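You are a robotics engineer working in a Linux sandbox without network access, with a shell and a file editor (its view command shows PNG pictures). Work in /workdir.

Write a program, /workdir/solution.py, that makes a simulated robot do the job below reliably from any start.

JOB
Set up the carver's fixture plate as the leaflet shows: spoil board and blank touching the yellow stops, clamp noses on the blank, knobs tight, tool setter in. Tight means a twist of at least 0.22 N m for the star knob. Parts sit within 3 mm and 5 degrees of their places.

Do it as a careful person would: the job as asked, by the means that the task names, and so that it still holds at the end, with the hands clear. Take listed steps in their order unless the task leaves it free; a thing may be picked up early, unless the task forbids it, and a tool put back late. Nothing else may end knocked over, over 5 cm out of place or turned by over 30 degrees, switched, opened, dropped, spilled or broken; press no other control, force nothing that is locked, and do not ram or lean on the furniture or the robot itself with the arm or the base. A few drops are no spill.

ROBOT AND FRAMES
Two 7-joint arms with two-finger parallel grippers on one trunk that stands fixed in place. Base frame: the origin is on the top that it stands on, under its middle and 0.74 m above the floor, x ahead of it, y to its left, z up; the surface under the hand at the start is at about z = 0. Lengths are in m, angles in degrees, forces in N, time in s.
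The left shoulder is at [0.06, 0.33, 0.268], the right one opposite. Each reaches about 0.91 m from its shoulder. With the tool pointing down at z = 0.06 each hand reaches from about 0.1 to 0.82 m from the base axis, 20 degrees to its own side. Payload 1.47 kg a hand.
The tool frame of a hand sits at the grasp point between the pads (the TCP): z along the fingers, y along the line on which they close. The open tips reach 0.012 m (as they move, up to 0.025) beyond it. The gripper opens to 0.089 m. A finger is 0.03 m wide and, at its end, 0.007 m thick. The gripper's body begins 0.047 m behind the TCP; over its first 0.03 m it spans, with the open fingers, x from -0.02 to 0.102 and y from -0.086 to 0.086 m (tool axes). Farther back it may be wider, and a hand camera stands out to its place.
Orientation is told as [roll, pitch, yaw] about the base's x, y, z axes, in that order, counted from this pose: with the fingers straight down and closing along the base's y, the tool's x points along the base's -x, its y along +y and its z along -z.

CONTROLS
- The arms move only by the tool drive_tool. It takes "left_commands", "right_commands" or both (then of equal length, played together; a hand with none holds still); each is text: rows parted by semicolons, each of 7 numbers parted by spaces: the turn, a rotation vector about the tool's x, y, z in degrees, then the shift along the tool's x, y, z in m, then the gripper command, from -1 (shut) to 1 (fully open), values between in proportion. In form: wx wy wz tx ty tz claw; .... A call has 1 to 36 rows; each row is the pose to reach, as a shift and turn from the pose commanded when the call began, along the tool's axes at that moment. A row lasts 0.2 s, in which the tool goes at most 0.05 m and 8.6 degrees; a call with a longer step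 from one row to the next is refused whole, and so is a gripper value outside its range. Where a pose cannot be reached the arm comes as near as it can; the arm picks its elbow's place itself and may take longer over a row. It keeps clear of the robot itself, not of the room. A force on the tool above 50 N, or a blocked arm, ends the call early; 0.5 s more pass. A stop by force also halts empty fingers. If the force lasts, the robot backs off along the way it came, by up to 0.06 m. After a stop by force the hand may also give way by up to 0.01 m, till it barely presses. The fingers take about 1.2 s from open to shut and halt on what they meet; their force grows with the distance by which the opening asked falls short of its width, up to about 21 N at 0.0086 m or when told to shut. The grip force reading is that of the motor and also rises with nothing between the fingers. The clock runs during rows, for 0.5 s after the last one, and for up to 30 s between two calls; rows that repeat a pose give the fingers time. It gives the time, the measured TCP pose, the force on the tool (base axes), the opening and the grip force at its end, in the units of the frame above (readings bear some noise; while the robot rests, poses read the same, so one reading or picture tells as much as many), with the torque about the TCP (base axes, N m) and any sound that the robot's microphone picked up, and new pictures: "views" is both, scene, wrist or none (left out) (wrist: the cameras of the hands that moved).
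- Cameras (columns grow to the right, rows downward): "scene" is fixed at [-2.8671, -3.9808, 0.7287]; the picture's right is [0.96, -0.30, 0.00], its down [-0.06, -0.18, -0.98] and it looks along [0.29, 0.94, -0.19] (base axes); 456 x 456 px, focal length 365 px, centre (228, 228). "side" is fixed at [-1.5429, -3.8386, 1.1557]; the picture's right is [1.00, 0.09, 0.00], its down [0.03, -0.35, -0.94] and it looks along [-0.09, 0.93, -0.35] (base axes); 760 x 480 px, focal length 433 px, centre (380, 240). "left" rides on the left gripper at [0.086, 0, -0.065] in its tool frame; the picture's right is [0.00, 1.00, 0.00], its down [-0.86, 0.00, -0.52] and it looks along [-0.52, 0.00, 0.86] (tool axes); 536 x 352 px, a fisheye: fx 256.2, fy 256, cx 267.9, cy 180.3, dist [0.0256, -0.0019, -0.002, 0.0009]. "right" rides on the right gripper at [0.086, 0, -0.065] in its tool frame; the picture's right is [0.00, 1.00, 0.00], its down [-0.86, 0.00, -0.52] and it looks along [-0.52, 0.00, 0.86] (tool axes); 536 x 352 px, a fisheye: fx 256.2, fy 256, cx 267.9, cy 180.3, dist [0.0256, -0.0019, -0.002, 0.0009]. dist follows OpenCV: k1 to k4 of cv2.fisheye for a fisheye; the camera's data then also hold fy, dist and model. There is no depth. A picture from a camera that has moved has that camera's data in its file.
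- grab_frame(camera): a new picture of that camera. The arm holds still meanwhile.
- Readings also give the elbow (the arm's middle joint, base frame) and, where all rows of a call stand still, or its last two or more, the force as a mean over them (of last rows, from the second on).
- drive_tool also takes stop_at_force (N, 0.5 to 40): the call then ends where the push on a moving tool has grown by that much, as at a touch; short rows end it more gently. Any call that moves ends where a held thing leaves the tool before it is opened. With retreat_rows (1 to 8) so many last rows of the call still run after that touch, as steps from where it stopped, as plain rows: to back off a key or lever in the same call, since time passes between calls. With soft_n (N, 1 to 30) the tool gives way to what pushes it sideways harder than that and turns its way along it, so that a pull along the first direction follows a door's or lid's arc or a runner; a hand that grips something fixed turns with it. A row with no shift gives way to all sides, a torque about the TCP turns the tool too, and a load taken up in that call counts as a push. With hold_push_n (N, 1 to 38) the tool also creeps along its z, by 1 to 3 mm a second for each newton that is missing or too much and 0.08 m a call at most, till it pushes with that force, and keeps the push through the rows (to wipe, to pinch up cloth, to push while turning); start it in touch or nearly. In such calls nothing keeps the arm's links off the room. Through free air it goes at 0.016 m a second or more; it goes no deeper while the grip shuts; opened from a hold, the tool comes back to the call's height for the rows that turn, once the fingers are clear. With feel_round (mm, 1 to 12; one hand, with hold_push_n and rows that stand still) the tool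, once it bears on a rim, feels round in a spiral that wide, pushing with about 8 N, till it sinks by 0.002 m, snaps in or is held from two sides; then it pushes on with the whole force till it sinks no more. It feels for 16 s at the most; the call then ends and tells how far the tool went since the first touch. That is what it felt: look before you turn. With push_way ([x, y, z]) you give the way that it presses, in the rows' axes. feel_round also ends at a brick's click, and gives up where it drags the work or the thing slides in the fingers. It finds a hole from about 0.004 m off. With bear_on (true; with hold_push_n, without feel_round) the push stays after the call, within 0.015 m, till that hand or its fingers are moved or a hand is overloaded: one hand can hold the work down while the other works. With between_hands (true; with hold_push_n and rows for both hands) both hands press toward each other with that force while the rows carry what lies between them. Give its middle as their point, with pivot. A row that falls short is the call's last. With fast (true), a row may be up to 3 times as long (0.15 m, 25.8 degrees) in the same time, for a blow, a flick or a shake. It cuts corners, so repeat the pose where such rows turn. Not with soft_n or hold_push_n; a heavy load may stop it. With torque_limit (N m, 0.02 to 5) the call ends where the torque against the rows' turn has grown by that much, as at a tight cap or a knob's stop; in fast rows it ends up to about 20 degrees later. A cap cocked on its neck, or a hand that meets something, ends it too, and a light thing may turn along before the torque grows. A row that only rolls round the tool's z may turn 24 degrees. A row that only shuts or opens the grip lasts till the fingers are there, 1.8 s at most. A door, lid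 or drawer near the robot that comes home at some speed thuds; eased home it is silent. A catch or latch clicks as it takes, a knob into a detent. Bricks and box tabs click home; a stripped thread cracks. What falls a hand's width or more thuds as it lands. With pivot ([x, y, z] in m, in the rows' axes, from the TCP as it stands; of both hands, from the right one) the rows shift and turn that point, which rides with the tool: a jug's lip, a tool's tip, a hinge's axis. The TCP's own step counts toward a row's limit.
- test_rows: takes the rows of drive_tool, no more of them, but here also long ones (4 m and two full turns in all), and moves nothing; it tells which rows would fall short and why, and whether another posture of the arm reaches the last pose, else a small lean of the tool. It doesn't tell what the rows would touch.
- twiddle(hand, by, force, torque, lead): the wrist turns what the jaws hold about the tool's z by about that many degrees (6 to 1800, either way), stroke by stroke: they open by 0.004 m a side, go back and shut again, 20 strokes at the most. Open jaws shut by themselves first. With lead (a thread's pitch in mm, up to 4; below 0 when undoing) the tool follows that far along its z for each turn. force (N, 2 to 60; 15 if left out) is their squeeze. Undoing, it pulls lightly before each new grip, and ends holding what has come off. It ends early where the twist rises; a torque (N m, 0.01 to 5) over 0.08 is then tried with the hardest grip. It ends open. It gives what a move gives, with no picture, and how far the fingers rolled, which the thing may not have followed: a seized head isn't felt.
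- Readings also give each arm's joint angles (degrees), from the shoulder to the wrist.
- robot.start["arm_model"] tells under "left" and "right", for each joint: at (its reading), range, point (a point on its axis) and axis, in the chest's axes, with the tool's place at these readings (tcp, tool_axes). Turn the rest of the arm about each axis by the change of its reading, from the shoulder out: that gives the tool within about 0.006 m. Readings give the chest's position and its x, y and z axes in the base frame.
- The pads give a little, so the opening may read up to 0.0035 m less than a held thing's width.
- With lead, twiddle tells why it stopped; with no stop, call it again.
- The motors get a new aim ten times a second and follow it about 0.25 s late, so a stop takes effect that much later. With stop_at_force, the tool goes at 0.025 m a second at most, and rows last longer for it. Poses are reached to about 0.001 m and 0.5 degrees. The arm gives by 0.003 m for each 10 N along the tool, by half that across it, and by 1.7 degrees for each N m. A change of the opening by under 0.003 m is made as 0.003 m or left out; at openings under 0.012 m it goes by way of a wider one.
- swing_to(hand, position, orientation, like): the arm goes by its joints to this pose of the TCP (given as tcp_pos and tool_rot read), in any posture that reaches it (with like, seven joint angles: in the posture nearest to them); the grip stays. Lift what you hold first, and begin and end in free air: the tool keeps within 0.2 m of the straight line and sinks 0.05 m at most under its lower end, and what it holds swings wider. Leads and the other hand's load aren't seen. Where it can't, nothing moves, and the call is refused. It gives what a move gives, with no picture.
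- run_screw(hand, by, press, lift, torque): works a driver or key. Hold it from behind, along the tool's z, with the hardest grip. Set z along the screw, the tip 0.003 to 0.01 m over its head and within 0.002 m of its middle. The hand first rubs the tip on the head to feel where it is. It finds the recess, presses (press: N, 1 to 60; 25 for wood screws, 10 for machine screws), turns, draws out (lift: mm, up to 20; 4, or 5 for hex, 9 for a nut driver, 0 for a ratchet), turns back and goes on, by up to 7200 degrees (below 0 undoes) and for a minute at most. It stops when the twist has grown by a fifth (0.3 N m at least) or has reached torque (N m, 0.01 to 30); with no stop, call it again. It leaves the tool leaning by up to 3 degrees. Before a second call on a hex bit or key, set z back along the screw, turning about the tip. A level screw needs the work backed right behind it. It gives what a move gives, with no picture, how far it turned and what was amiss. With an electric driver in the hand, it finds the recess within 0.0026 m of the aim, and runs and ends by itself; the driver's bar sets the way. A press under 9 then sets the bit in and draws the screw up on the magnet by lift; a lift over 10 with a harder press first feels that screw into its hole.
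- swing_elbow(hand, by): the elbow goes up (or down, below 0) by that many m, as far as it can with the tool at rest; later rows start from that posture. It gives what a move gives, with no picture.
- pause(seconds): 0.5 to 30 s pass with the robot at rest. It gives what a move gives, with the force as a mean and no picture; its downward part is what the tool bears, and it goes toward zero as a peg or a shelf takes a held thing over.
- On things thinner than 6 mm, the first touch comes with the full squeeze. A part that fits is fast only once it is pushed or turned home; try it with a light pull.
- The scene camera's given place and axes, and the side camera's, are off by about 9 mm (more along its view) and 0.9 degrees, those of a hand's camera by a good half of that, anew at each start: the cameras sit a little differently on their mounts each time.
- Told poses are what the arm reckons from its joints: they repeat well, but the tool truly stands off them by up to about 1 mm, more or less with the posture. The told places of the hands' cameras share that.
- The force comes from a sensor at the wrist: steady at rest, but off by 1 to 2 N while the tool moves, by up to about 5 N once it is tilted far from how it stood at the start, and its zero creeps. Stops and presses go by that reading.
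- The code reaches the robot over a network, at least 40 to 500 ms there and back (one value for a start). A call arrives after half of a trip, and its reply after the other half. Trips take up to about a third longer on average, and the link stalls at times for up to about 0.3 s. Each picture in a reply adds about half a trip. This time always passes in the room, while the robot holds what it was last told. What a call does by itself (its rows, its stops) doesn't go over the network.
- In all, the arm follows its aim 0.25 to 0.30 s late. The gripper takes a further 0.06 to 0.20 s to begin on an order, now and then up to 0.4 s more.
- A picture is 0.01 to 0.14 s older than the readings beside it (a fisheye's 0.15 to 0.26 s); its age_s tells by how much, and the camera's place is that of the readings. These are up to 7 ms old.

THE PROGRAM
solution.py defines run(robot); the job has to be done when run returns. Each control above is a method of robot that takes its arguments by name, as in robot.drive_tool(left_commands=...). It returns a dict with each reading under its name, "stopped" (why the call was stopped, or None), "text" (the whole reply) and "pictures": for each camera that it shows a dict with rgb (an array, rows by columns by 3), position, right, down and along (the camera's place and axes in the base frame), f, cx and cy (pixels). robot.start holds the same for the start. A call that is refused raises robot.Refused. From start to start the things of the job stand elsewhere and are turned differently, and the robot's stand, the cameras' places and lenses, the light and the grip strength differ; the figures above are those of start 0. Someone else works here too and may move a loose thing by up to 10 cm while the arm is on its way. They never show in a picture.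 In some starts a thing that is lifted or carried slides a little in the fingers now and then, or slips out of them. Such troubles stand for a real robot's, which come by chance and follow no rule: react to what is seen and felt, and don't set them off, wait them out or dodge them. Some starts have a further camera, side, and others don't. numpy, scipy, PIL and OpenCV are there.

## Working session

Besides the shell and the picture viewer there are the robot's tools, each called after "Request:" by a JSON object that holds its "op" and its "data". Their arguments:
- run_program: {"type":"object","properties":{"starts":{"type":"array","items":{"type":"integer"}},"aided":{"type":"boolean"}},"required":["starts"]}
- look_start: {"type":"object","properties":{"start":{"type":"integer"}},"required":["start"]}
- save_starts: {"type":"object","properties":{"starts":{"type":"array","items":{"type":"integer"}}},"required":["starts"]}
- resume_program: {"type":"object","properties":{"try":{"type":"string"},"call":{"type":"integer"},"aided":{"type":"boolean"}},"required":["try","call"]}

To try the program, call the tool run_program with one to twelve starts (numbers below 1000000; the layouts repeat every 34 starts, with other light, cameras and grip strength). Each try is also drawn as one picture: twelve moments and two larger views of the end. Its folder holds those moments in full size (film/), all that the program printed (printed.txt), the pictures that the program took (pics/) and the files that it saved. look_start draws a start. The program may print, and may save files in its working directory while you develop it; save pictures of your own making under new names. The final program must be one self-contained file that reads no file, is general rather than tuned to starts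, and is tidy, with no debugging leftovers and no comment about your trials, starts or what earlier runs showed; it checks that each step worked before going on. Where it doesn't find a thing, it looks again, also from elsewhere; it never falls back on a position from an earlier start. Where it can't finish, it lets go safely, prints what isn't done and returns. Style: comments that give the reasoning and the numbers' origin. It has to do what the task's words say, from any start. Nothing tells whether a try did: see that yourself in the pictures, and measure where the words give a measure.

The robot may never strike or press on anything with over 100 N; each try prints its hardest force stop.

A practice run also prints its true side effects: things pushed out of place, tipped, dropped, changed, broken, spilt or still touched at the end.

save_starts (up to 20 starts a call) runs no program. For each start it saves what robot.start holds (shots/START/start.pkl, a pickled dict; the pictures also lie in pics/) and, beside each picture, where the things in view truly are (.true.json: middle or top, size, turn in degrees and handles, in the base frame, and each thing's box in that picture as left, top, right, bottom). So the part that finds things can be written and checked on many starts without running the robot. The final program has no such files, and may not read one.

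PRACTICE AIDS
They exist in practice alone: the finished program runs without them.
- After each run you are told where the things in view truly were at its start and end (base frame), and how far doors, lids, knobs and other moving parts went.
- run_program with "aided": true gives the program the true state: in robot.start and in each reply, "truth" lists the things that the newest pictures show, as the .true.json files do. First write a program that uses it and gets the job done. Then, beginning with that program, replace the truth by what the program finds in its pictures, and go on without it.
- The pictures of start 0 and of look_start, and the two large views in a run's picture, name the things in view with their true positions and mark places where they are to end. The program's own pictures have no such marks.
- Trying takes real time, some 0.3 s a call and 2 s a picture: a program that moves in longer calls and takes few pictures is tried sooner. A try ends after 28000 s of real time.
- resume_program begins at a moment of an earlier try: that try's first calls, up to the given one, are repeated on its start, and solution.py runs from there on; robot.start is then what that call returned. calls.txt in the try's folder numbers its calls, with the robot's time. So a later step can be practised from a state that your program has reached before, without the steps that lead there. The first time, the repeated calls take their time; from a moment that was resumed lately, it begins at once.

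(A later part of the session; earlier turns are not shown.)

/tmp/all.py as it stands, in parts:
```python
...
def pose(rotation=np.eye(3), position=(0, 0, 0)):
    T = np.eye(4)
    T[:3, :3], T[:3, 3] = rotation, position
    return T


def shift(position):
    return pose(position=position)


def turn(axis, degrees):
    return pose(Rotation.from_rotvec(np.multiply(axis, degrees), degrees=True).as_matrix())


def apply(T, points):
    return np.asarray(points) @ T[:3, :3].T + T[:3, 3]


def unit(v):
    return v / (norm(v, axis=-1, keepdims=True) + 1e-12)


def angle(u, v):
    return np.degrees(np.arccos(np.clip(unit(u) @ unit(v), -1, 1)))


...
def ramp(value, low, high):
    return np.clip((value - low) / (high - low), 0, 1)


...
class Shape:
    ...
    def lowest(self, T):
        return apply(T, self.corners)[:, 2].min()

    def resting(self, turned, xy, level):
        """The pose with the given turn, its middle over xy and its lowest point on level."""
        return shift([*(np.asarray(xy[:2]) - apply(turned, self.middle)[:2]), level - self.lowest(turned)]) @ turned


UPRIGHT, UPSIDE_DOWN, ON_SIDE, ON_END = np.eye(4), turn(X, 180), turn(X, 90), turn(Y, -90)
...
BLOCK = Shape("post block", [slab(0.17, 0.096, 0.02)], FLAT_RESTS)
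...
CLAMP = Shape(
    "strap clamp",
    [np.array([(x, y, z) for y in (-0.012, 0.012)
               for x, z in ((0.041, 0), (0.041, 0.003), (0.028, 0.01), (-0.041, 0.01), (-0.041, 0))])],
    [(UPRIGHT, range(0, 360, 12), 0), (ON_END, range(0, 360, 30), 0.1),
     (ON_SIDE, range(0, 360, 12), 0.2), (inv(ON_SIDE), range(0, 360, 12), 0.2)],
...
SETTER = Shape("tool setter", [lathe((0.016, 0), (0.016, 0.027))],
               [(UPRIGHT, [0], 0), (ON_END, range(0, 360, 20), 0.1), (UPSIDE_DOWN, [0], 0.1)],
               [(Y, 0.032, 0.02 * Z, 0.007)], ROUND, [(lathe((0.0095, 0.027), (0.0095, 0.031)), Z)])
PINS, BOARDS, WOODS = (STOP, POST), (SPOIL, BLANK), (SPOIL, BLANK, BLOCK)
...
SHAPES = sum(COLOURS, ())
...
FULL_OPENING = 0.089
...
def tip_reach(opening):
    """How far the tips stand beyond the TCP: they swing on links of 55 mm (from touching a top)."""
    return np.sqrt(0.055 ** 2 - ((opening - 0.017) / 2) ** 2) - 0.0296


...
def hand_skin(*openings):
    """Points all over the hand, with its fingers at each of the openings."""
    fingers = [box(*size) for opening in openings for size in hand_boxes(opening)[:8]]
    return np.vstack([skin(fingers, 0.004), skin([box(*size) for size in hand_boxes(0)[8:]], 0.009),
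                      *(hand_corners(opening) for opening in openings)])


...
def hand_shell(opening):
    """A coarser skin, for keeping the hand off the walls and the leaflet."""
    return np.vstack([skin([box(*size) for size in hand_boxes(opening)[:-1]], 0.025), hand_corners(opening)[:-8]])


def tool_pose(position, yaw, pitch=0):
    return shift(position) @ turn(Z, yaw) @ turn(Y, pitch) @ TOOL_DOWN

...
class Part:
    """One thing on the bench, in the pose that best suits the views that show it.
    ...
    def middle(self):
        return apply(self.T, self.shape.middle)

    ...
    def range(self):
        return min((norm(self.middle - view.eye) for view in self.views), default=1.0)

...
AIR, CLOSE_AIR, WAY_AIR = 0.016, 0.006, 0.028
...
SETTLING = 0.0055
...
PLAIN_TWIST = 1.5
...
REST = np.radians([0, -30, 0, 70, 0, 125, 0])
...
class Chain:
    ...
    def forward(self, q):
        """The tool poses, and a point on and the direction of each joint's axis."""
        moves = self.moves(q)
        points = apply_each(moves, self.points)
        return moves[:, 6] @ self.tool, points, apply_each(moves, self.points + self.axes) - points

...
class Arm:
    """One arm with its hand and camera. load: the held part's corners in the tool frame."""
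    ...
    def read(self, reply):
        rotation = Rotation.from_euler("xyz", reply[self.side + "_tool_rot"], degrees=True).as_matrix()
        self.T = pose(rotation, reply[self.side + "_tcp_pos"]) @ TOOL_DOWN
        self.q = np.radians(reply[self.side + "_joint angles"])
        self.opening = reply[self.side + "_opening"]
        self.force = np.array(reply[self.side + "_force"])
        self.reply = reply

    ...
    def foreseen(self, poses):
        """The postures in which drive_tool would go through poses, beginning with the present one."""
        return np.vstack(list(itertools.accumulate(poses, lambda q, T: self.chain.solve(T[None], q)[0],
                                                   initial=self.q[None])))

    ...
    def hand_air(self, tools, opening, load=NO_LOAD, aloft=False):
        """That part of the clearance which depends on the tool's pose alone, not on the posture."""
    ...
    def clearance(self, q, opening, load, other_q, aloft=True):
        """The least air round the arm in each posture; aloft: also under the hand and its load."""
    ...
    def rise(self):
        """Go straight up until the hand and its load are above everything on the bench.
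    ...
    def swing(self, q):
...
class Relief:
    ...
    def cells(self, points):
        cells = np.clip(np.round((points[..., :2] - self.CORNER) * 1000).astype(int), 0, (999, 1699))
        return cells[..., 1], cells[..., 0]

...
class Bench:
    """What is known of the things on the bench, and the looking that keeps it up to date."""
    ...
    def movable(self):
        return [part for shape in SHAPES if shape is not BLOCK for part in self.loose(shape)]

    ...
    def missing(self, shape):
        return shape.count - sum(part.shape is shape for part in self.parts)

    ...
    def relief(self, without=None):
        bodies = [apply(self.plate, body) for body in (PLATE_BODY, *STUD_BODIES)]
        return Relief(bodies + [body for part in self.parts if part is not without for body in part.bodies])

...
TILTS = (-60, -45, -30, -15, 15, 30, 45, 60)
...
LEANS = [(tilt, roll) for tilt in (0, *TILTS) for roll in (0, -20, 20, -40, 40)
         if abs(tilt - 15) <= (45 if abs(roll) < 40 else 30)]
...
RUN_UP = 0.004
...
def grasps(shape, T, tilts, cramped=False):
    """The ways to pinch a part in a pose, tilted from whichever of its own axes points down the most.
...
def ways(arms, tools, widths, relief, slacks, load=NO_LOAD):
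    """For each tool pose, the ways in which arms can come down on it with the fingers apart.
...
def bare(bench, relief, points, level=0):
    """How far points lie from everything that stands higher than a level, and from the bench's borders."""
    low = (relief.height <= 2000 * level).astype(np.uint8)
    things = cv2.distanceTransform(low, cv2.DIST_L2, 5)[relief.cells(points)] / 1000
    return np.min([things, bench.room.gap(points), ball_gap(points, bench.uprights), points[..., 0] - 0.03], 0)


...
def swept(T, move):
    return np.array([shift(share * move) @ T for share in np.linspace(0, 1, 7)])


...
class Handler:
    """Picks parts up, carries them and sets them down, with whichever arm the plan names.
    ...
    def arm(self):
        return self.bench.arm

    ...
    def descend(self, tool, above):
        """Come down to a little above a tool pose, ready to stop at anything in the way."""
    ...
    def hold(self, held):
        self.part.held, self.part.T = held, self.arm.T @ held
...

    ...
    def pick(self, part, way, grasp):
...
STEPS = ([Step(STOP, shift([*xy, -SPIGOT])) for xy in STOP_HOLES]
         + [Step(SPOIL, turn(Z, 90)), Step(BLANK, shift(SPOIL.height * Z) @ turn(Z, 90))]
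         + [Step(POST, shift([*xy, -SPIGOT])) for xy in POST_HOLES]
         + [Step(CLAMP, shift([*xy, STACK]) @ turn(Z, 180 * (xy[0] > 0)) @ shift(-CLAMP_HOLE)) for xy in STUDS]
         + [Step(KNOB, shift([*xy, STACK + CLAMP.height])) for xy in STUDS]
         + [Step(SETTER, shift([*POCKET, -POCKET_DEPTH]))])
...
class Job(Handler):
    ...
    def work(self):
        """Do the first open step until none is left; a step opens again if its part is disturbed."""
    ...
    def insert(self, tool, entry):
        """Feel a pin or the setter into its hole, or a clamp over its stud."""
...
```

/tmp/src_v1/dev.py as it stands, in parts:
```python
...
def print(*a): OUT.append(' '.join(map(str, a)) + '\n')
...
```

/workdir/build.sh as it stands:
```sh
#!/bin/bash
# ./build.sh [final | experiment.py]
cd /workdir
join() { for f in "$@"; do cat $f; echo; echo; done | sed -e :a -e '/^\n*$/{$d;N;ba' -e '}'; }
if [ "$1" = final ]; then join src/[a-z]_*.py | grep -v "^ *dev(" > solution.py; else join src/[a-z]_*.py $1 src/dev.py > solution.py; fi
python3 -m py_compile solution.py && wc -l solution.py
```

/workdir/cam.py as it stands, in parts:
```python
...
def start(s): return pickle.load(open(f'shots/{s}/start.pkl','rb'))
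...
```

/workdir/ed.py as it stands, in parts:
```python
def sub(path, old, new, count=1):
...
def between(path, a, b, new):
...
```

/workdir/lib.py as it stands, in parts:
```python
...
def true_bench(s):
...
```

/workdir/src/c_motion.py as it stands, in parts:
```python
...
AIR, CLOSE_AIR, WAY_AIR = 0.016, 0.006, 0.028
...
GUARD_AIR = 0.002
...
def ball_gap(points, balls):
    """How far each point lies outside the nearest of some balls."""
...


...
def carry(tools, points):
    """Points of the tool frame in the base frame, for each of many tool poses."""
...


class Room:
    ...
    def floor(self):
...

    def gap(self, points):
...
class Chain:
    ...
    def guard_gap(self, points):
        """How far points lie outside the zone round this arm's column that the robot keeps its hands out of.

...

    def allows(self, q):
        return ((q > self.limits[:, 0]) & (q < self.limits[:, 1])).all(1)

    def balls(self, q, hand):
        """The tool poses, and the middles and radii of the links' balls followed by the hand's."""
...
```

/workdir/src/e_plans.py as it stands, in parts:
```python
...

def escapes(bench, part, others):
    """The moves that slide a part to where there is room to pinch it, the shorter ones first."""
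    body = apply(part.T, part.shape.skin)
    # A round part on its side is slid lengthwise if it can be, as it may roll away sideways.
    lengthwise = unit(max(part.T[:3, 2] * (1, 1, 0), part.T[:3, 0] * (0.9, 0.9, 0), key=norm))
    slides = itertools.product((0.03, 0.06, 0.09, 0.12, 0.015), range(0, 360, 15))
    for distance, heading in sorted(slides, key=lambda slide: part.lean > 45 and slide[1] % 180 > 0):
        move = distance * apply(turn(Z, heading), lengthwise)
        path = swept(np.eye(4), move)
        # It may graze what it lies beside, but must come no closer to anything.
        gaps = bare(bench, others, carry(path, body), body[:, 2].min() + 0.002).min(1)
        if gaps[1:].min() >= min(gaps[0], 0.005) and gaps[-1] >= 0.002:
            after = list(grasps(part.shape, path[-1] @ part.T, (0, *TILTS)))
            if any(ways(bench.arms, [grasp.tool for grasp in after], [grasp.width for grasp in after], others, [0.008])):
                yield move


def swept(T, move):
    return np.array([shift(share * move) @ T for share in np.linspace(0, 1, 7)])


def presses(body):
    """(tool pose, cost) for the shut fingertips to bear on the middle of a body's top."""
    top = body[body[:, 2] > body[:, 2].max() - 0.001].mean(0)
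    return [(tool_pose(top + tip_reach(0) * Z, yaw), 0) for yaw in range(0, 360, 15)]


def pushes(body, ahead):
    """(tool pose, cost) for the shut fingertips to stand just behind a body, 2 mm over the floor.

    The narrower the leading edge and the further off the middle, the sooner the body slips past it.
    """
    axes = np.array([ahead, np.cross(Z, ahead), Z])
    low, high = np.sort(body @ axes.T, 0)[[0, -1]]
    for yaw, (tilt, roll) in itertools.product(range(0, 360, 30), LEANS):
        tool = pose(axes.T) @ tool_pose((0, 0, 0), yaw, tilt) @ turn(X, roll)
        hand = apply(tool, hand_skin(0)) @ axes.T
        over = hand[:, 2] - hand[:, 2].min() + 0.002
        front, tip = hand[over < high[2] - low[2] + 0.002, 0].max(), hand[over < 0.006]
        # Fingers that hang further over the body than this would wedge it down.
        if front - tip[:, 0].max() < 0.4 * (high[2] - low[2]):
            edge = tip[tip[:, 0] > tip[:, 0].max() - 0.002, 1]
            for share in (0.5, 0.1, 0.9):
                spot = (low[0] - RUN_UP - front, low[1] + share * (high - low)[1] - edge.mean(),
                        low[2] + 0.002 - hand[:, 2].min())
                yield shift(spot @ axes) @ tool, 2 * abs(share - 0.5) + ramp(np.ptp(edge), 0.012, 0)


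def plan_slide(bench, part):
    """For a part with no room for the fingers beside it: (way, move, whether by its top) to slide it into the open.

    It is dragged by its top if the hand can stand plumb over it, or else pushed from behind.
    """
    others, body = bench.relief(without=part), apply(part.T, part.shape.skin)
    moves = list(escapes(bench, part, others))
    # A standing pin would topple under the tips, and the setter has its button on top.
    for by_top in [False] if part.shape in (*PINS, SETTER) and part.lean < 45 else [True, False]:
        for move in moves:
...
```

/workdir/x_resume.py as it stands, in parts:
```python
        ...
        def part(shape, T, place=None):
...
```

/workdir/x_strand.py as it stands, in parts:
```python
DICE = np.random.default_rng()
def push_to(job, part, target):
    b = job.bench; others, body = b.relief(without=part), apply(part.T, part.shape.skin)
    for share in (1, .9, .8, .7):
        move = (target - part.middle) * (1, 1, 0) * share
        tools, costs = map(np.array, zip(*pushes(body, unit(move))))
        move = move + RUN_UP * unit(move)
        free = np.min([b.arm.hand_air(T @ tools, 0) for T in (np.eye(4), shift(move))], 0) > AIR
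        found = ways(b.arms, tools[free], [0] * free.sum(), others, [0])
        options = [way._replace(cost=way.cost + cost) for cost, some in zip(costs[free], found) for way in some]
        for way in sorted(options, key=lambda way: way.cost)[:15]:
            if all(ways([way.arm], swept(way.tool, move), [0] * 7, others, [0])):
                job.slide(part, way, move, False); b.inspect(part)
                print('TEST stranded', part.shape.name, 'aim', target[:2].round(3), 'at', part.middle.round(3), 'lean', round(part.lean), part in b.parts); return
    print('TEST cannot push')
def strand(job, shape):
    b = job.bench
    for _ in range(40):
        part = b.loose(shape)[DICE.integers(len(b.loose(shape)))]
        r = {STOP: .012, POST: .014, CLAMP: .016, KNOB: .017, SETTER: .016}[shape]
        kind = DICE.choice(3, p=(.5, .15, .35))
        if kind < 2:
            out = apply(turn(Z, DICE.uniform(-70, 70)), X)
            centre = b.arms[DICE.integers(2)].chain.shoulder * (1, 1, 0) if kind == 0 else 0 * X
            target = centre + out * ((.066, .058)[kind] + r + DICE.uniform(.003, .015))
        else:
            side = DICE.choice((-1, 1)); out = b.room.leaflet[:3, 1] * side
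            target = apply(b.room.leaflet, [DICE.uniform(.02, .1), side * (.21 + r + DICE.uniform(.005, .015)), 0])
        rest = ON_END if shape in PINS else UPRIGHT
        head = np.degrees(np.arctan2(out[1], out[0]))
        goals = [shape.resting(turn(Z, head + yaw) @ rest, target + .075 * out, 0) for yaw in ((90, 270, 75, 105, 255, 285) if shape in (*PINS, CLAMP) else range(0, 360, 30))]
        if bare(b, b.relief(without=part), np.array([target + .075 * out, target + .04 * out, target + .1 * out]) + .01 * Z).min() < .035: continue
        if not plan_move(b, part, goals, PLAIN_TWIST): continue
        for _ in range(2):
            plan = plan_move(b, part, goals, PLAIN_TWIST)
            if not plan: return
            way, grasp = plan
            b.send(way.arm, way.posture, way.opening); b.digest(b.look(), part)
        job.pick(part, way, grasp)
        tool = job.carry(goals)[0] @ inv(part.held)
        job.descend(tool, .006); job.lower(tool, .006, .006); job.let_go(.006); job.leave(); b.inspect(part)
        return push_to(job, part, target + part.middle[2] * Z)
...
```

```bash
cd /workdir && export OMP_NUM_THREADS=1 && cp /tmp/src_v1/c_motion.py src/c_motion.py && python3 - <<'EOF'
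from ed import *
sub(C,'''    def allows(self, q):
        return ((q > self.limits[:, 0]) & (q < self.limits[:, 1])).all(1)
''','''    def allows(self, q):
        """Within the joints' limits, and not wound so far that the hand must have passed behind the shoulder."""
        return ((q > self.limits[:, 0]) & (q < self.limits[:, 1])).all(1) & (abs(q[:, 0] + q[:, 2]) < np.pi)
''')
between(E,'def escapes(bench, part, others):',None,'''def swept(T, move):
    return np.array([shift(share * move) @ T for share in np.linspace(0, 1, 7)])


def escapes(bench, part, others):
    """For each heading that has one, a short move that slides a part to where there is room to pinch it."""
    body = apply(part.T, part.shape.skin)
    lengthwise = unit(max(part.T[:3, 2] * (1, 1, 0), part.T[:3, 0] * (0.9, 0.9, 0), key=norm))
    for heading in range(0, 360, 15):
        for move in np.outer((0.03, 0.06, 0.09, 0.12, 0.015), apply(turn(Z, heading), lengthwise)):
            # It may graze what it lies beside, but must come no closer to anything.
            gaps = bare(bench, others, carry(swept(np.eye(4), move), body), body[:, 2].min() + 0.002).min(1)
            if gaps[1:].min() < min(gaps[0], 0.005) or gaps[-1] < 0.002:
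                continue
            after = list(grasps(part.shape, shift(move) @ part.T, (0, *TILTS)))
            if any(ways(bench.arms, [grasp.tool for grasp in after], [grasp.width for grasp in after], others, [0.008])):
                yield move
                break


def drags(part, ahead):
    """(tool pose, cost) for the shut fingertips to bear on a part's top.

    A standing pin would topple, the setter has its button on top, and a part on its side may roll away sideways.
    """
    if part.shape in (*PINS, SETTER) and part.lean < 45:
        return []
    body = apply(part.T, part.shape.skin)
    top = body[body[:, 2] > body[:, 2].max() - 0.001].mean(0)
    cost = 3 * (part.lean > 45) * norm(np.cross(ahead, part.T[:3, 2]))
    return [(tool_pose(top + tip_reach(0) * Z, yaw), cost) for yaw in range(0, 360, 15)]


def pushes(part, ahead):
    """(tool pose, cost) for the shut fingertips to stand just behind a part, 2 mm over the floor.

    A part slips past a narrow edge or one that meets it off the middle; on its side it rolls its own way.
    """
    axes = np.array([ahead, np.cross(Z, ahead), Z])
    low, high = np.sort(apply(part.T, part.shape.skin) @ axes.T, 0)[[0, -1]]
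    askew = 3 * (part.lean > 45) * abs(np.sin(np.radians(2 * angle(ahead, part.T[:3, 2]))))
    for yaw, (tilt, roll) in itertools.product(range(0, 360, 30), LEANS):
        tool = pose(axes.T) @ tool_pose((0, 0, 0), yaw, tilt) @ turn(X, roll)
        hand = apply(tool, hand_skin(0)) @ axes.T
        over = hand[:, 2] - hand[:, 2].min() + 0.002
        front, tip = hand[over < high[2] - low[2] + 0.002, 0].max(), hand[over < 0.006]
        # Fingers that hang further over the part than this would wedge it down.
        if front - tip[:, 0].max() < 0.4 * (high[2] - low[2]):
            edge = tip[tip[:, 0] > tip[:, 0].max() - 0.002, 1]
            for share in (0.5, 0.3, 0.7, 0.1, 0.9):
                spot = (low[0] - RUN_UP - front, low[1] + share * (high - low)[1] - edge.mean(),
                        low[2] + 0.002 - hand[:, 2].min())
                yield shift(spot @ axes) @ tool, askew + 15 * (share - 0.5) ** 2 + ramp(np.ptp(edge), 0.012, 0)


def hand_fits(bench, tools):
    """A quick first sieve: whether the shut hand alone stays clear of the tall things."""
    shell = carry(tools, hand_shell(0))
    gaps = [bench.room.gap(shell) - CLOSE_AIR, ball_gap(shell, bench.uprights) - CLOSE_AIR]
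    return np.min(gaps + [arm.chain.guard_gap(shell) - GUARD_AIR for arm in bench.arms], (0, 2)) > 0


def plan_slide(bench, part):
    """For a part with no room for the fingers beside it: (way, move, by its top?) to slide it into the open.

    It is dragged by its top if the hand can stand plumb over it, or else pushed from behind.
    """
    others = bench.relief(without=part)
    moves = list(escapes(bench, part, others))
    for contacts, run_up in ((drags, 0), (pushes, RUN_UP)):
        options = [(cost + 15 * norm(move), tool, move + run_up * unit(move))
                   for move in moves for tool, cost in contacts(part, unit(move))]
        options.sort(key=lambda option: option[0])
        for first in range(0, len(options), 500):
            batch = options[first:first + 500]
            batch = list(itertools.compress(batch, hand_fits(bench, np.array([tool for _, tool, _ in batch]))))
            found = ways(bench.arms, [tool for _, tool, _ in batch], [0] * len(batch), others, [0])
            starts = [(cost + way.cost, way, move) for (cost, _, move), some in zip(batch, found) for way in some]
            for _, way, move in sorted(starts, key=lambda start: start[0]):
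                path = swept(way.tool, move)
                if hand_fits(bench, path).all() and all(ways([way.arm], path, [0] * len(path), others, [0])):
                    return way, move, contacts is drags
    return None
''')
EOF
(timeout 560 python3 t77.py 70 171 242 245 251 300 309 321 460 476 478 506 619 > /tmp/o1.txt 2>&1 &  timeout 560 python3 t77.py 643 667 689 695 772 782 830 862 866 922 943 986 > /tmp/o2.txt 2>&1; wait); cat /tmp/o1.txt /tmp/o2.txt | cut -c1-170
```

```text
ok  70 s21 red heel post l90 [0.072 0.229 0.011] ax87 tall 0.034 wall 0.271 PUSHl48d94h75c3.6 posL30> posR30> posR 18s
ok  171 s27 yellow stop l90 [0.143 0.241 0.008] ax-20 tall 0.054 wall 0.359 posR> PUSHl42d34h15c3.6 stoL30> stoR15 14s
ok  242 s25 yellow stop l90 [0.146 0.324 0.008] ax73 tall 0.018 wall 0.326 PUSHl40d94h15c3.2 stoL30> stoL 12s
ok  245 s33 strap clamp l0 [ 0.086 -0.017  0.005] ax-146 tall 0.034 wall 0.657 PUSHl40d64h90c3.2 claL60(2.3) 12s
ok  251 s3 strap clamp l0 [ 0.059 -0.08   0.005] ax30 tall 0.046 wall 0.679 PUSHl36d64h90c3.3 claL15 8s
ok  300 s1 star knob l0 [ 0.117 -0.254  0.012] ax37 tall 0.027 wall 0.640 PUSHr40d34h90c3.2 knoR30> knoR 8s
ok  309 s20 red heel post l90 [0.688 0.121 0.011] ax-92 tall 0.059 wall 0.059 PUSHl25d34h60c3.5 posL15> posR30> posR 18s
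ok  321 s12 star knob l0 [ 0.142 -0.303  0.011] ax52 tall 0.019 wall 0.553 PUSHr40d64h90c3.1 knoR30> knoR 9s
BAD 460 s7 yellow stop l90 [0.51  0.068 0.008] ax-112 tall 0.011 wall 0.238 !![0.51  0.068 0.008]l90 13s
ok  476 s26 yellow stop l90 [0.646 0.298 0.008] ax58 tall 0.017 wall 0.092 PUSHl40d64h105c5.7 stoL30> stoL 13s
ok  478 s7 strap clamp l0 [ 0.08  -0.244  0.005] ax-174 tall 0.021 wall 0.667 setL15> PUSHr40d64h90c3.3 claR30 9s
ok  506 s20 red heel post l90 [0.094 0.223 0.011] ax19 tall 0.045 wall 0.277 PUSHl40d64h0c3.1 posL30> posL 16s
ok  619 s11 yellow stop l90 [0.537 0.351 0.008] ax47 tall 0.024 wall 0.158 PUSHl40d34h105c3.6 stoL30> stoL 11s
ok  643 s17 yellow stop l90 [0.546 0.103 0.008] ax-76 tall 0.025 wall 0.196 PUSHl48d94h90c5.0 stoL30> stoL30> stoL 14s
BAD 667 s18 yellow stop l90 [ 0.032 -0.07   0.008] ax161 tall 0.023 wall 0.620 !![ 0.032 -0.07   0.008]l90 12s
ok  689 s10 yellow stop l90 [0.095 0.027 0.008] ax178 tall 0.045 wall 0.473 posL> PUSHr40d64h75c3.2 stoL30> stoR30> stoR 29s
BAD 695 s4 yellow stop l90 [0.627 0.036 0.008] ax36 tall 0.014 wall 0.116 !![0.627 0.036 0.008]l90 13s
ok  772 s3 yellow stop l90 [0.064 0.238 0.008] ax56 tall 0.024 wall 0.362 PUSHl40d64h75c3.3 stoL30> stoL30> stoL 15s
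ok  782 s4 yellow stop l90 [0.66  0.053 0.008] ax-94 tall 0.032 wall 0.083 posL> PUSHl42d124h90c3.8 stoL15> stoL30> stoL 24s
ok  830 s6 red heel post l90 [0.557 0.379 0.011] ax-22 tall 0.019 wall 0.196 PUSHl20d64h45c4.4 posL15> posL60> posL 16s
ok  862 s29 star knob l0 [ 0.117 -0.262  0.012] ax-131 tall 0.021 wall 0.631 PUSHr40d64h90c3.3 knoR30> knoR 9s
ok  866 s27 red heel post l90 [0.153 0.265 0.011] ax-178 tall 0.045 wall 0.335 PUSHl40d34h90c3.3 posL30> posL30> posL 18s
ok  922 s31 strap clamp l0 [0.205 0.266 0.005] ax-85 tall 0.090 wall 0.534 DRAGr0d120h90c3.5 claR 6s
ok  943 s22 spoil board l0 [0.116 0.21  0.005] ax66 tall 0.065 wall 0.290 PUSHr40d34h90c3.2 boaL45>(3.4) boaR 9s
BAD 986 s18 yellow stop l90 [ 0.048 -0.046  0.008] ax45 tall 0.012 wall 0.596 !![ 0.048 -0.046  0.008]l90 12s
```

```bash
cd /workdir && export OMP_NUM_THREADS=1 && cat > dry.py <<'EOF'
# kinematic dry run of the whole job (no vision): python3 dry.py a b [shoves]
import lib
from lib import *
import copy as _c
lib.dev=lambda *a:None
Part.certain=True
def _swing(s,q):s.trail.append(s.q);s.q=q.copy();s.T=s.chain.forward(q[None])[0][0];N['swing']+=1
def _drive(s,poses,**k):s.q=s.foreseen(poses)[-1];s.T=poses[-1]
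def _open(s,o):s.aim=float(np.clip(o,0,FULL_OPENING));s.opening=s.aim
Arm.swing,Arm.drive,Arm.set_opening=_swing,_drive,_open
Arm.can_drive=lambda s,poses:s.clearance(s.foreseen(poses),s.opening,s.load,s.other.q,aloft=False).min()>AIR-SETTLING
Bench.look=lambda s:None
Bench.digest=Bench.inspect=Bench.survey=Bench.get_bearings=lambda s,*a:None
lib.plate_seen_from=lambda v,plate,p:plate
def _pick(s,part,way,grasp):
    s.part,s.grasp=part,grasp;s.descend(way.tool,0);s.arm.aim=0;s.arm.opening=grasp.width
    part.picked.append(part.T);s.hold(grasp.held);s.arm.rise();N['pick']+=1
    if abs(way.posture[2])>PLAIN_TWIST:N['twisted']+=1
    if grasp.width>.06:N['wide']+=1
Handler.pick=_pick;Handler.has_slid=lambda s:False
Handler.lower=lambda s,tool,a,b:(s.arm.move(tool),0)[1]
_let=Handler.let_go
def _let_go(s,*a):
    _let(s,*a);p=s.part;p.T=shift(-p.shape.lowest(p.T)*Z)@p.T
Handler.let_go=_let_go
Job.screw_down=lambda s,tool:s.insert(tool,.007)
Job.check=lambda s,p:None
Arm.feel=lambda s,step:np.array([-5.,-5,0])*bool(norm(step))
Bench.against_stops=lambda s,*a:(0,0)
N=collections.Counter();CACHE={}
def shove(b,rng):
    p=b.movable()[rng.integers(len(b.movable()))];R=b.relief(p);shape=p.shape
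    for _ in range(30):
        xy=p.middle+apply(turn(Z,rng.uniform(0,360)),X*rng.uniform(.05,.09))
        rest=turn(Z,rng.uniform(0,360))@ON_END if shape in PINS else turn(Z,rng.normal(0,15))@pose(p.T[:3,:3])
        T=shape.resting(rest,xy,0);pts=apply(T,shape.skin)
        if R.height[R.cells(pts)].max()==0 and b.room.gap(pts).min()>0 and ball_gap(pts,b.uprights).min()>0 and pts[:,0].min()>-.03:p.T=T;return
def make(seed,shoves):
    rng=np.random.default_rng(seed);s=seed%34
    b=true_bench(s)
    for p in b.movable():p.T=shift(p.middle+[*rng.normal(0,.001,2),0])@turn(Z,rng.normal(0,1))@shift(-p.middle)@p.T
    for _ in range(shoves):shove(b,rng)
    for a in b.arms:a.swing(REST)
    j=Job.__new__(Job);j.bench=b;j.part=j.grasp=None;j.fitted=[None]*len(STEPS)
    return s,b,j
if __name__=='__main__':
  for seed in range(int(sys.argv[1]),int(sys.argv[2])):
    s,b,j=make(seed,int(sys.argv[3]) if len(sys.argv)>3 else 0);N.clear();out=[];t0=time.time()
    lib.print=lambda m:out.append(m+(f'@{j.part.middle[:2].round(2)}' if j.part is not None else ''))
    lib.STEPS[:]=ALL=getattr(lib,'ALL',None) or list(STEPS);lib.ALL=ALL
    for sh in SHAPES:
        for _ in range(b.missing(sh)*(sh is not BLOCK)):
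            n=[i for i,st in enumerate(STEPS) if st.shape is sh and j.fitted[i] is None][-1]
            p=Part.__new__(Part);p.shape=sh;p.held=None;p.place=STEPS[n].place;p.T=b.plate@p.place;p.picked=[];j.fitted[n]=p
    try:j.work();ok='ok '
    except Trouble as e:ok='BAD'
    print(ok,seed,'s%d'%s,dict(N),'%.0fs'%(time.time()-t0),dict(collections.Counter(out)) or '',flush=True)
EOF
(timeout 570 python3 dry.py 0 17 > /tmp/o1.txt 2>&1 &  timeout 570 python3 dry.py 17 34 > /tmp/o2.txt 2>&1; wait); cat /tmp/o1.txt /tmp/o2.txt | cut -c1-300
```

```text
ok  0 s0 {'swing': 60, 'pick': 19} 19s 
ok  1 s1 {'swing': 48, 'pick': 18} 15s 
ok  2 s2 {'swing': 49, 'pick': 18, 'twisted': 1} 20s 
ok  3 s3 {'swing': 47, 'pick': 16} 7s 
ok  4 s4 {'swing': 48, 'pick': 16} 8s 
ok  5 s5 {'swing': 39, 'pick': 15} 7s 
ok  6 s6 {'swing': 40, 'pick': 15} 7s 
ok  7 s7 {'swing': 45, 'pick': 15} 8s 
ok  8 s8 {'swing': 61, 'pick': 18} 12s 
ok  9 s9 {'swing': 59, 'pick': 17} 12s 
ok  10 s10 {'swing': 49, 'pick': 18, 'wide': 1} 17s 
ok  11 s11 {'swing': 43, 'pick': 16} 10s 
ok  12 s12 {'swing': 55, 'pick': 19} 18s 
ok  13 s13 {'swing': 45, 'pick': 16, 'wide': 1} 9s 
ok  14 s14 {'swing': 55, 'pick': 16} 7s 
ok  15 s15 {'swing': 46, 'pick': 15} 8s 
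ok  16 s16 {'swing': 49, 'pick': 16} 8s 
ok  17 s17 {'swing': 43, 'pick': 15} 8s 
ok  18 s18 {'swing': 56, 'pick': 18} 15s 
ok  19 s19 {'swing': 38, 'pick': 12} 9s 
ok  20 s20 {'swing': 46, 'pick': 16} 9s 
ok  21 s21 {'swing': 49, 'pick': 16} 9s 
ok  22 s22 {'swing': 42, 'pick': 15} 5s 
ok  23 s23 {'swing': 47, 'pick': 16} 7s 
ok  24 s24 {'swing': 50, 'pick': 16} 8s 
ok  25 s25 {'swing': 46, 'pick': 17} 12s 
ok  26 s26 {'swing': 58, 'pick': 19} 18s 
ok  27 s27 {'swing': 70, 'pick': 17} 14s 
ok  28 s28 {'swing': 48, 'pick': 15} 9s 
ok  29 s29 {'swing': 47, 'pick': 16} 7s 
ok  30 s30 {'swing': 47, 'pick': 16} 7s 
ok  31 s31 {'swing': 55, 'pick': 18} 18s 
ok  32 s32 {'swing': 59, 'pick': 20} 22s 
ok  33 s33 {'swing': 49, 'pick': 17} 12s 
```

```bash
cd /workdir && export OMP_NUM_THREADS=1 && rm -rf /tmp/src_a && cp -r src /tmp/src_a && (SRC=/tmp/src_a nohup python3 dry.py 100 400 2 > /tmp/dry1.txt 2>&1 &) ; sed -i 's/if not plan_move(b, part, goals, PLAIN_TWIST): continue/if not plan_move(b, part, goals, PLAIN_TWIST) or (shape in PINS and part.lean < 45 and DICE.random() < 0): continue/' x_strand.py && python3 - <<'EOF'
s=open('/workdir/x_strand.py').read()
s=s.replace("zip(*pushes(body, unit(move)))","zip(*pushes(part, unit(move)))").replace("np.min([b.arm.hand_air(T @ tools, 0) for T in (np.eye(4), shift(move))], 0) > AIR","hand_fits(b, tools) & hand_fits(b, shift(move) @ tools)")
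s=s.replace("goals = [shape.resting(turn(Z, head + yaw) @ rest, target + .075 * out, 0) for yaw in ((90, 270, 75, 105, 255, 285) if shape in (*PINS, CLAMP) else range(0, 360, 30))]","goals = [shape.resting(turn(Z, head + yaw) @ rest, target + far * out, 0) for far in (.075, .1) for yaw in ((90, 270, 75, 105, 255, 285) if shape in (*PINS, CLAMP) else range(0, 360, 30))]")
s=s.replace(" or (shape in PINS and part.lean < 45 and DICE.random() < 0)","")
s=s.replace("""        job.pick(part, way, grasp)
""","""        job.pick(part, way, grasp)
        goals = [shape.resting(turn(Z, head + yaw) @ rest @ turn(Z, spin), target + far * out, 0) for far in (.075, .1) for spin in (range(0, 360, 15) if shape in PINS else [0]) for yaw in ((90, 270, 75, 105, 255, 285) if shape in (*PINS, CLAMP) else range(0, 360, 15))]
""")
open('/workdir/x_strand.py','w').write(s)
EOF
./build.sh x_strand.py
```

```text
2527 solution.py
```

Request:
{"op": "run_program", "data": {"starts": [304,305,306,307]}}

```text
start 304: the program ran to its end; ended at 1977 s after 728 calls; force stops 0; side effects: none; picture: runs/040_start304/film.png
truly, at the start (base frame, m): yellow stop middle [0.229, 0.551, 0.018], turned 10.0 degrees; red heel post middle [0.532, 0.613, 0.021], turned 158.0 degrees; blue strap clamp middle [0.224, -0.289, 0.005], turned -13.0 degrees; yellow stop middle [0.178, 0.544, 0.018], turned 7.0 degrees; red heel post middle [0.48, 0.365, 0.011], turned -2.0 degrees; blue strap clamp middle [0.099, -0.102, 0.005], turned -61.0 degrees; yellow stop middle [0.569, 0.538, 0.018], turned -57.0 degrees; red heel post middle [0.177, 0.329, 0.011], turned -100.0 degrees; blue strap clamp middle [0.412, -0.023, 0.005], turned 9.0 degrees; spoil board middle [0.184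, 0.464, 0.005], turned -179.0 degrees; thick carving blank middle [0.333, 0.463, 0.009], turned -95.0 degrees; green tool setter middle [0.252, -0.092, 0.016], turned -50.0 degrees; star knob middle [0.097, 0.191, 0.012], turned 43.0 degrees; star knob middle [0.179, 0.092, 0.012], turned 74.0 degrees; star knob middle [0.317, -0.115, 0.012], turned 75.0 degrees; leaflet middle [0.622, 0.168, 0.133], turned -90.0 degrees
truly, at the end (base frame, m): yellow stop middle [0.37, 0.249, 0.023], turned -101.0 degrees; red heel post middle [0.421, 0.198, 0.026], turned 23.0 degrees; blue strap clamp middle [0.274, 0.15, 0.051], turned -91.0 degrees; yellow stop middle [0.37, 0.148, 0.023], turned 95.0 degrees; red heel post middle [0.245, 0.15, 0.026], turned 151.0 degrees; blue strap clamp middle [0.392, 0.197, 0.051], turned 90.0 degrees; yellow stop middle [0.332, 0.296, 0.023], turned -121.0 degrees; red heel post middle [0.245, 0.247, 0.026], turned 175.0 degrees; blue strap clamp middle [0.274, 0.246, 0.051], turned -90.0 degrees; spoil board middle [0.334, 0.198, 0.023], turned -90.0 degrees; thick carving blank middle [0.334, 0.198, 0.037], turned -90.0 degrees; green tool setter middle [0.403, 0.09, 0.026], turned 178.0 degrees; star knob middle [0.283, 0.15, 0.067], turned 179.0 degrees; star knob middle [0.383, 0.198, 0.067], turned -118.0 degrees; star knob middle [0.283, 0.246, 0.067], turned -145.0 degrees
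TEST slide yellow stop [ 0.626 -0.165  0.008] by [0.004 0.107]  lean 20 -> [ 0.628 -0.063  0.008]
TEST stranded yellow stop aim [ 0.629 -0.062] at [ 0.625 -0.07   0.008] lean 90 True
TEST slide red heel post [0.61  0.505 0.011] by [-0.    -0.104]  lean 20 -> [0.611 0.405 0.011]
TEST stranded red heel post aim [0.61  0.405] at [0.604 0.41  0.011] lean 90 True
TEST trouble the hand met something on its way down
[192] !!! heard thud
yellow stop: the right arm was stopped on its way: stopped (right hand): the held thing left the tool; the commanded pose is now the measured one.
spoil board: it did not come up with the hand.
[412] !!! heard thud
red heel post: it did not come up with the hand.
[472] !!! heard thud
red heel post: it did not come up with the hand.
[673] !!! heard thud
tool setter: the right arm was stopped on its way: stopped (right hand): the held thing left the tool; the commanded pose is now the measured one.
The fixture is set up.
calls 729 cpu 96

start 305: the program ran to its end; ended at 1830 s after 631 calls; force stops 0; side effects: none; picture: runs/040_start305/film.png
truly, at the start (base frame, m): yellow stop middle [0.563, 0.42, 0.018], turned 31.0 degrees; red heel post middle [0.321, 0.536, 0.021], turned 82.0 degrees; blue strap clamp middle [0.201, -0.126, 0.005], turned -1.0 degrees; yellow stop middle [0.536, 0.365, 0.008], turned -94.0 degrees; red heel post middle [0.365, 0.517, 0.021], turned -172.0 degrees; blue strap clamp middle [0.17, -0.02, 0.005], turned 127.0 degrees; yellow stop middle [0.498, 0.247, 0.018], turned -126.0 degrees; red heel post middle [0.259, 0.306, 0.021], turned -90.0 degrees; blue strap clamp middle [0.161, 0.158, 0.005], turned 164.0 degrees; spoil board middle [0.206, 0.403, 0.005], turned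 170.0 degrees; thick carving blank middle [0.349, 0.398, 0.009], turned -92.0 degrees; green tool setter middle [0.356, -0.135, 0.016], turned -84.0 degrees; star knob middle [0.2, -0.269, 0.012], turned 4.0 degrees; star knob middle [0.486, 0.165, 0.012], turned 73.0 degrees; star knob middle [0.282, -0.103, 0.012], turned -34.0 degrees; leaflet middle [0.627, 0.068, 0.133], turned -90.0 degrees
truly, at the end (base frame, m): red heel post middle [0.421, 0.098, 0.026], turned -46.0 degrees; blue strap clamp middle [0.274, 0.05, 0.051], turned -91.0 degrees; yellow stop middle [0.37, 0.148, 0.023], turned 169.0 degrees; blue strap clamp middle [0.273, 0.146, 0.051], turned -90.0 degrees; yellow stop middle [0.37, 0.048, 0.023], turned 29.0 degrees; red heel post middle [0.245, 0.146, 0.026], turned -61.0 degrees; blue strap clamp middle [0.393, 0.098, 0.051], turned 89.0 degrees; spoil board middle [0.334, 0.099, 0.023], turned -90.0 degrees; thick carving blank middle [0.334, 0.098, 0.037], turned 90.0 degrees; green tool setter middle [0.403, -0.011, 0.026], turned -76.0 degrees; star knob middle [0.283, 0.05, 0.067], turned 100.0 degrees; star knob middle [0.283, 0.146, 0.067], turned -150.0 degrees; star knob middle [0.383, 0.098, 0.067], turned 60.0 degrees
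TEST slide yellow stop [ 0.2   -0.409  0.008] by [-0.07   0.033]  lean 20 -> [ 0.132 -0.378  0.008]
TEST stranded yellow stop aim [ 0.133 -0.377] at [ 0.163 -0.365  0.008] lean 90 True
TEST slide red heel post [ 0.582 -0.268  0.011] by [0.002 0.104]  lean 20 -> [ 0.584 -0.167  0.011]
TEST stranded red heel post aim [ 0.584 -0.168] at [ 0.579 -0.17   0.011] lean 90 True
TEST slide strap clamp [ 0.201 -0.196  0.005] by [-0.075 -0.072]  lean 20 -> [ 0.13  -0.264  0.005]
TEST stranded strap clamp aim [ 0.129 -0.265] at [ 0.131 -0.262  0.005] lean 0 True
[201] REFUSED swing_to it found no way there; nothing moved
[207] REFUSED swing_to it found no way there; nothing moved
[210] REFUSED swing_to it found no way there; nothing moved
[212] REFUSED swing_to it found no way there; nothing moved
[214] REFUSED swing_to it found no way there; nothing moved
yellow stop: there is no room to set it down as it is held.
The fixture is set up.
calls 632 cpu 77

start 306: the program ran to its end; ended at 952 s after 306 calls; force stops 0; side effects: none; picture: runs/040_start306/film.png
truly, at the start (base frame, m): yellow stop middle [0.533, 0.228, 0.008], turned -79.0 degrees; red heel post middle [0.614, 0.264, 0.021], turned 148.0 degrees; blue strap clamp middle [0.474, -0.451, 0.005], turned -41.0 degrees; yellow stop middle [0.325, 0.307, 0.018], turned 171.0 degrees; red heel post middle [0.186, -0.003, 0.011], turned 91.0 degrees; blue strap clamp middle [0.34, -0.363, 0.005], turned 128.0 degrees; yellow stop middle [0.629, 0.112, 0.018], turned 94.0 degrees; red heel post middle [0.445, 0.329, 0.021], turned 36.0 degrees; blue strap clamp middle [0.16, -0.243, 0.005], turned 8.0 degrees; spoil board middle [0.095, 0.149, 0.005], turned 168.0 degrees; thick carving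 blank middle [0.346, 0.154, 0.009], turned -84.0 degrees; green tool setter middle [0.168, -0.48, 0.016], turned 41.0 degrees; star knob middle [0.363, -0.462, 0.012], turned 110.0 degrees; star knob middle [0.417, -0.549, 0.012], turned 112.0 degrees; star knob middle [0.175, -0.375, 0.012], turned -22.0 degrees; leaflet middle [0.581, -0.148, 0.133], turned -91.0 degrees
truly, at the end (base frame, m): yellow stop middle [0.369, -0.052, 0.023], turned -89.0 degrees; red heel post middle [0.614, 0.264, 0.021], turned 148.0 degrees; blue strap clamp middle [0.474, -0.451, 0.005], turned -41.0 degrees; yellow stop middle [0.333, -0.004, 0.023], turned 150.0 degrees; red heel post middle [0.585, -0.383, 0.011], turned 83.0 degrees; blue strap clamp middle [0.34, -0.363, 0.005], turned 128.0 degrees; yellow stop middle [0.087, -0.026, 0.008], turned -19.0 degrees; red heel post middle [0.445, 0.329, 0.021], turned 36.0 degrees; blue strap clamp middle [0.16, -0.243, 0.005], turned 8.0 degrees; spoil board middle [0.095, 0.149, 0.005], turned 168.0 degrees; thick carving blank middle [0.346, 0.154, 0.009], turned -84.0 degrees; green tool setter middle [0.168, -0.48, 0.016], turned 41.0 degrees; star knob middle [0.363, -0.462, 0.012], turned 110.0 degrees; star knob middle [0.417, -0.549, 0.012], turned 112.0 degrees; star knob middle [0.139, -0.122, 0.012], turned 30.0 degrees
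TEST slide yellow stop [ 0.16  -0.099  0.008] by [-0.09   0.059]  lean 20 -> [ 0.074 -0.043  0.008]
TEST stranded yellow stop aim [ 0.073 -0.042] at [ 0.078 -0.047  0.008] lean 90 True
TEST slide red heel post [ 0.582 -0.453  0.011] by [0.002 0.079]  lean 20 -> [ 0.584 -0.378  0.011]
TEST stranded red heel post aim [ 0.583 -0.378] at [ 0.585 -0.383  0.011] lean 90 True
TEST slide star knob [ 0.113 -0.149  0.012] by [-0.063  0.083]  lean 25 -> [ 0.053 -0.069  0.012]
TEST stranded star knob aim [ 0.053 -0.069] at [ 0.088 -0.078  0.012] lean 0 True
TEST slide yellow stop [ 0.078 -0.047  0.008] by [0.025 0.023]  lean 40 -> [ 0.1   -0.026  0.008]
yellow stop: it had to be slid into the open.
yellow stop: no hand can get at it.
yellow stop: no hand can get at it.
yellow stop: no hand can get at it.
yellow stop: no hand can get at it.
yellow stop: no hand can get at it.
yellow stop: no hand can get at it.
yellow stop: no hand can get at it.
yellow stop: no hand can get at it.
yellow stop: no hand can get at it.
yellow stop: no hand can get at it.
yellow stop: no hand can get at it.
yellow stop: no hand can get at it.
Giving up: the yellow stop could not be put in its place.
Not done: yellow stop, spoil board, blank, red heel post, red heel post, red heel post, strap clamp, strap clamp, strap clamp, star knob, star knob, star knob, tool setter.
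calls 307 cpu 436

start 307: the program ran to its end; ended at 1623 s after 639 calls; force stops 0; side effects: none; picture: runs/040_start307/film.png
truly, at the start (base frame, m): yellow stop middle [0.196, 0.234, 0.008], turned 89.0 degrees; red heel post middle [0.52, 0.29, 0.021], turned -87.0 degrees; blue strap clamp middle [0.346, -0.371, 0.005], turned -26.0 degrees; yellow stop middle [0.456, 0.158, 0.018], turned -63.0 degrees; blue strap clamp middle [0.13, -0.034, 0.005], turned -20.0 degrees; yellow stop middle [0.495, 0.15, 0.018], turned -52.0 degrees; red heel post middle [0.472, 0.003, 0.021], turned -142.0 degrees; blue strap clamp middle [0.448, -0.235, 0.005], turned 148.0 degrees; spoil board middle [0.27, 0.275, 0.005], turned -90.0 degrees; thick carving blank middle [0.355, 0.272, 0.009], turned -92.0 degrees; green tool setter middle [0.517, -0.429, 0.016], turned 91.0 degrees; star knob middle [0.474, -0.079, 0.012], turned 124.0 degrees; star knob middle [0.36, -0.25, 0.012], turned 33.0 degrees; star knob middle [0.161, -0.295, 0.012], turned 38.0 degrees; leaflet middle [0.626, -0.028, 0.133], turned -88.0 degrees; drilled post block middle [0.453, 0.273, 0.01], turned -90.0 degrees
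truly, at the end (base frame, m): yellow stop middle [0.37, -0.052, 0.023], turned -2.0 degrees; red heel post middle [0.421, -0.002, 0.026], turned -102.0 degrees; blue strap clamp middle [0.274, 0.047, 0.051], turned -89.0 degrees; yellow stop middle [0.37, 0.048, 0.023], turned -86.0 degrees; red heel post middle [0.245, 0.046, 0.026], turned 79.0 degrees; blue strap clamp middle [0.393, -0.002, 0.051], turned 90.0 degrees; yellow stop middle [0.333, 0.097, 0.023], turned -52.0 degrees; red heel post middle [0.245, -0.05, 0.026], turned -137.0 degrees; blue strap clamp middle [0.274, -0.049, 0.051], turned -90.0 degrees; spoil board middle [0.334, -0.001, 0.023], turned -90.0 degrees; thick carving blank middle [0.334, -0.002, 0.037], turned -90.0 degrees; green tool setter middle [0.405, -0.109, 0.029], turned 8.0 degrees; star knob middle [0.283, 0.046, 0.067], turned -90.0 degrees; star knob middle [0.383, -0.002, 0.067], turned 149.0 degrees; star knob middle [0.283, -0.05, 0.067], turned 69.0 degrees
TEST slide yellow stop [ 0.577 -0.363  0.008] by [0.005 0.107]  lean 20 -> [ 0.582 -0.26   0.008]
TEST stranded yellow stop aim [ 0.582 -0.26 ] at [ 0.58  -0.271  0.008] lean 90 True
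TEST trouble the arm cannot come straight down there
TEST trouble the fingers did not close on it
yellow stop: there is no room to set it down as it is held.
spoil board: it did not come up with the hand.
tool setter: it did not come up with the hand.
The fixture is set up.
calls 640 cpu 73
```

```bash
cd /workdir && export OMP_NUM_THREADS=1 && tail -32 runs/040_start307/dev.txt | cut -c1-220; cat pv.py | head -20; ls runs/040_start307/ runs/040_start307/film; ls runs/040_start307/pics | grep png | sort -n | tail -12
```

```text
[550]    check yellow stop misfit 0.11 off 0.4 turned 0.0
[550]    check yellow stop misfit 0.04 off 0.9 turned 0.0
[550]    check blank misfit 0.16 off 0.7 turned 0.2
[550]    check strap clamp misfit 0.24 off 0.9 turned 0.1
[563] grip star knob left tilt 30 open 0.032 at [ 0.161 -0.294  0.012] fit [0.81 0.06 0.02] 0.0514 0.86 0.86894953 q [42, 47, 36, 101, 6, 30, 100]
[568] in hand [-0.266  0.067  0.465] -2.02 0.2103 0.1914 
[584] grip star knob left tilt 0 open 0.032 at [ 0.14  -0.141  0.012] fit [0.33  0.054 0.017] 0.1911 0.87 0.53600085 q [82, 20, -1, 127, 1, 33, 109]
[588] in hand [-0.326  0.008  0.384] -1.43 0.0972 0.0907 
[588] plate [ 0.83 -0.05 -0.14]
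[591] knob on stud [-0.24 -0.2   7.47] [-0.8 -1.1  0.1]
[592] twiddle [-0.84 -0.2   4.37] 900.0 None [33, 7, 27, 133, -5, 40, -87]
[593] twiddle [-0.74 -0.7   0.57] 1800.0 None [25, 9, 35, 133, -7, 41, -86]
[594] twiddle [-0.443 -0.399 -0.526] 2030.0 the twist at the wrist rose to the torque asked for [12, 11, 47, 133, -12, 41, -101]
[595] twiddle [-0.143 -0.299 -0.626] 2031.0 the twist at the wrist rose to the torque asked for [12, 11, 48, 133, -12, 41, -102]
[598]    check strap clamp misfit 0.06 off 1.2 turned 0.5
[598]    check strap clamp misfit 0.04 off 1.0 turned 0.0
[609] grip tool setter right tilt 0 open 0.032 at [ 0.517 -0.428  0.016] fit [0.017 0.07  0.196] 0.3991 0.88 0.7728271 q [-10, 18, -2, 129, 2, 33, -33]
tool setter: it did not come up with the hand.
[624] grip tool setter right tilt 16 open 0.0324 at [ 0.521 -0.444  0.019] fit [3.54 0.21 0.01] 0.6295 0.89 0.84450436 q [-17, 19, 8, 128, -33, 36, -86]
[628] in hand [-0.71  0.49  6.34] -0.77 0.82 0.2603 SLID
[630] in hand [ 2.65  0.23 -1.46] 9.87 0.2776 0.2091 
[630] plate [0.406 0.017 0.008]
[633] insert [0. 0. 0.] [ 0.38 -0.1   1.35] [-0.3  0.7  1. ]
[636]    check yellow stop misfit 0.06 off 0.7 turned 0.0
[636]    check yellow stop misfit 0.09 off 0.7 turned 0.0
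[636]    check blank misfit 0.15 off 1.0 turned 0.1
[636]    check strap clamp misfit 0.09 off 0.7 turned 0.2
[636]    check strap clamp misfit 0.19 off 1.0 turned 0.2
[636]    check tool setter misfit 0.40 off 5.5 turned 0.0
[638]    check tool setter misfit 0.40 off 1.2 turned 0.0
The fixture is set up.
calls 640 cpu 73
# python3 pv.py run i j k ... -> v/p.png of wrist pictures at or before those calls (rotated 180)
from lib import *
log=load(sys.argv[1]);ims=[]
for i in map(int,sys.argv[2:]):
    while not (isinstance(log[i][2],dict) and log[i][2]['pictures']):i-=1
    p=next(iter(log[i][2]['pictures'].values()));im=np.ascontiguousarray(p['rgb'][::-1,::-1,::-1])
    cv2.putText(im,str(i),(4,16),0,.6,(0,255,255),2);ims.append(im)
sheet('v/p.png',ims,min(3,len(ims)) if len(ims)!=4 else 2)
runs/040_start307/:
bench.pkl
calls.txt
dev.txt
film
film.png
log.pkl
pics
printed.txt
solution.py

runs/040_start307/film:
00_0s.png
01_54s.png
02_92s.png
03_158s.png
04_252s.png
05_349s.png
06_542s.png
07_707s.png
08_877s.png
09_1128s.png
10_1335s.png
11_1623s.png
648_left.png
660_left.png
665_right.png
671_right.png
675_right.png
678_right.png
680_right.png
686_right.png
690_right.png
692_right.png
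698_right.png
701_right.png
```

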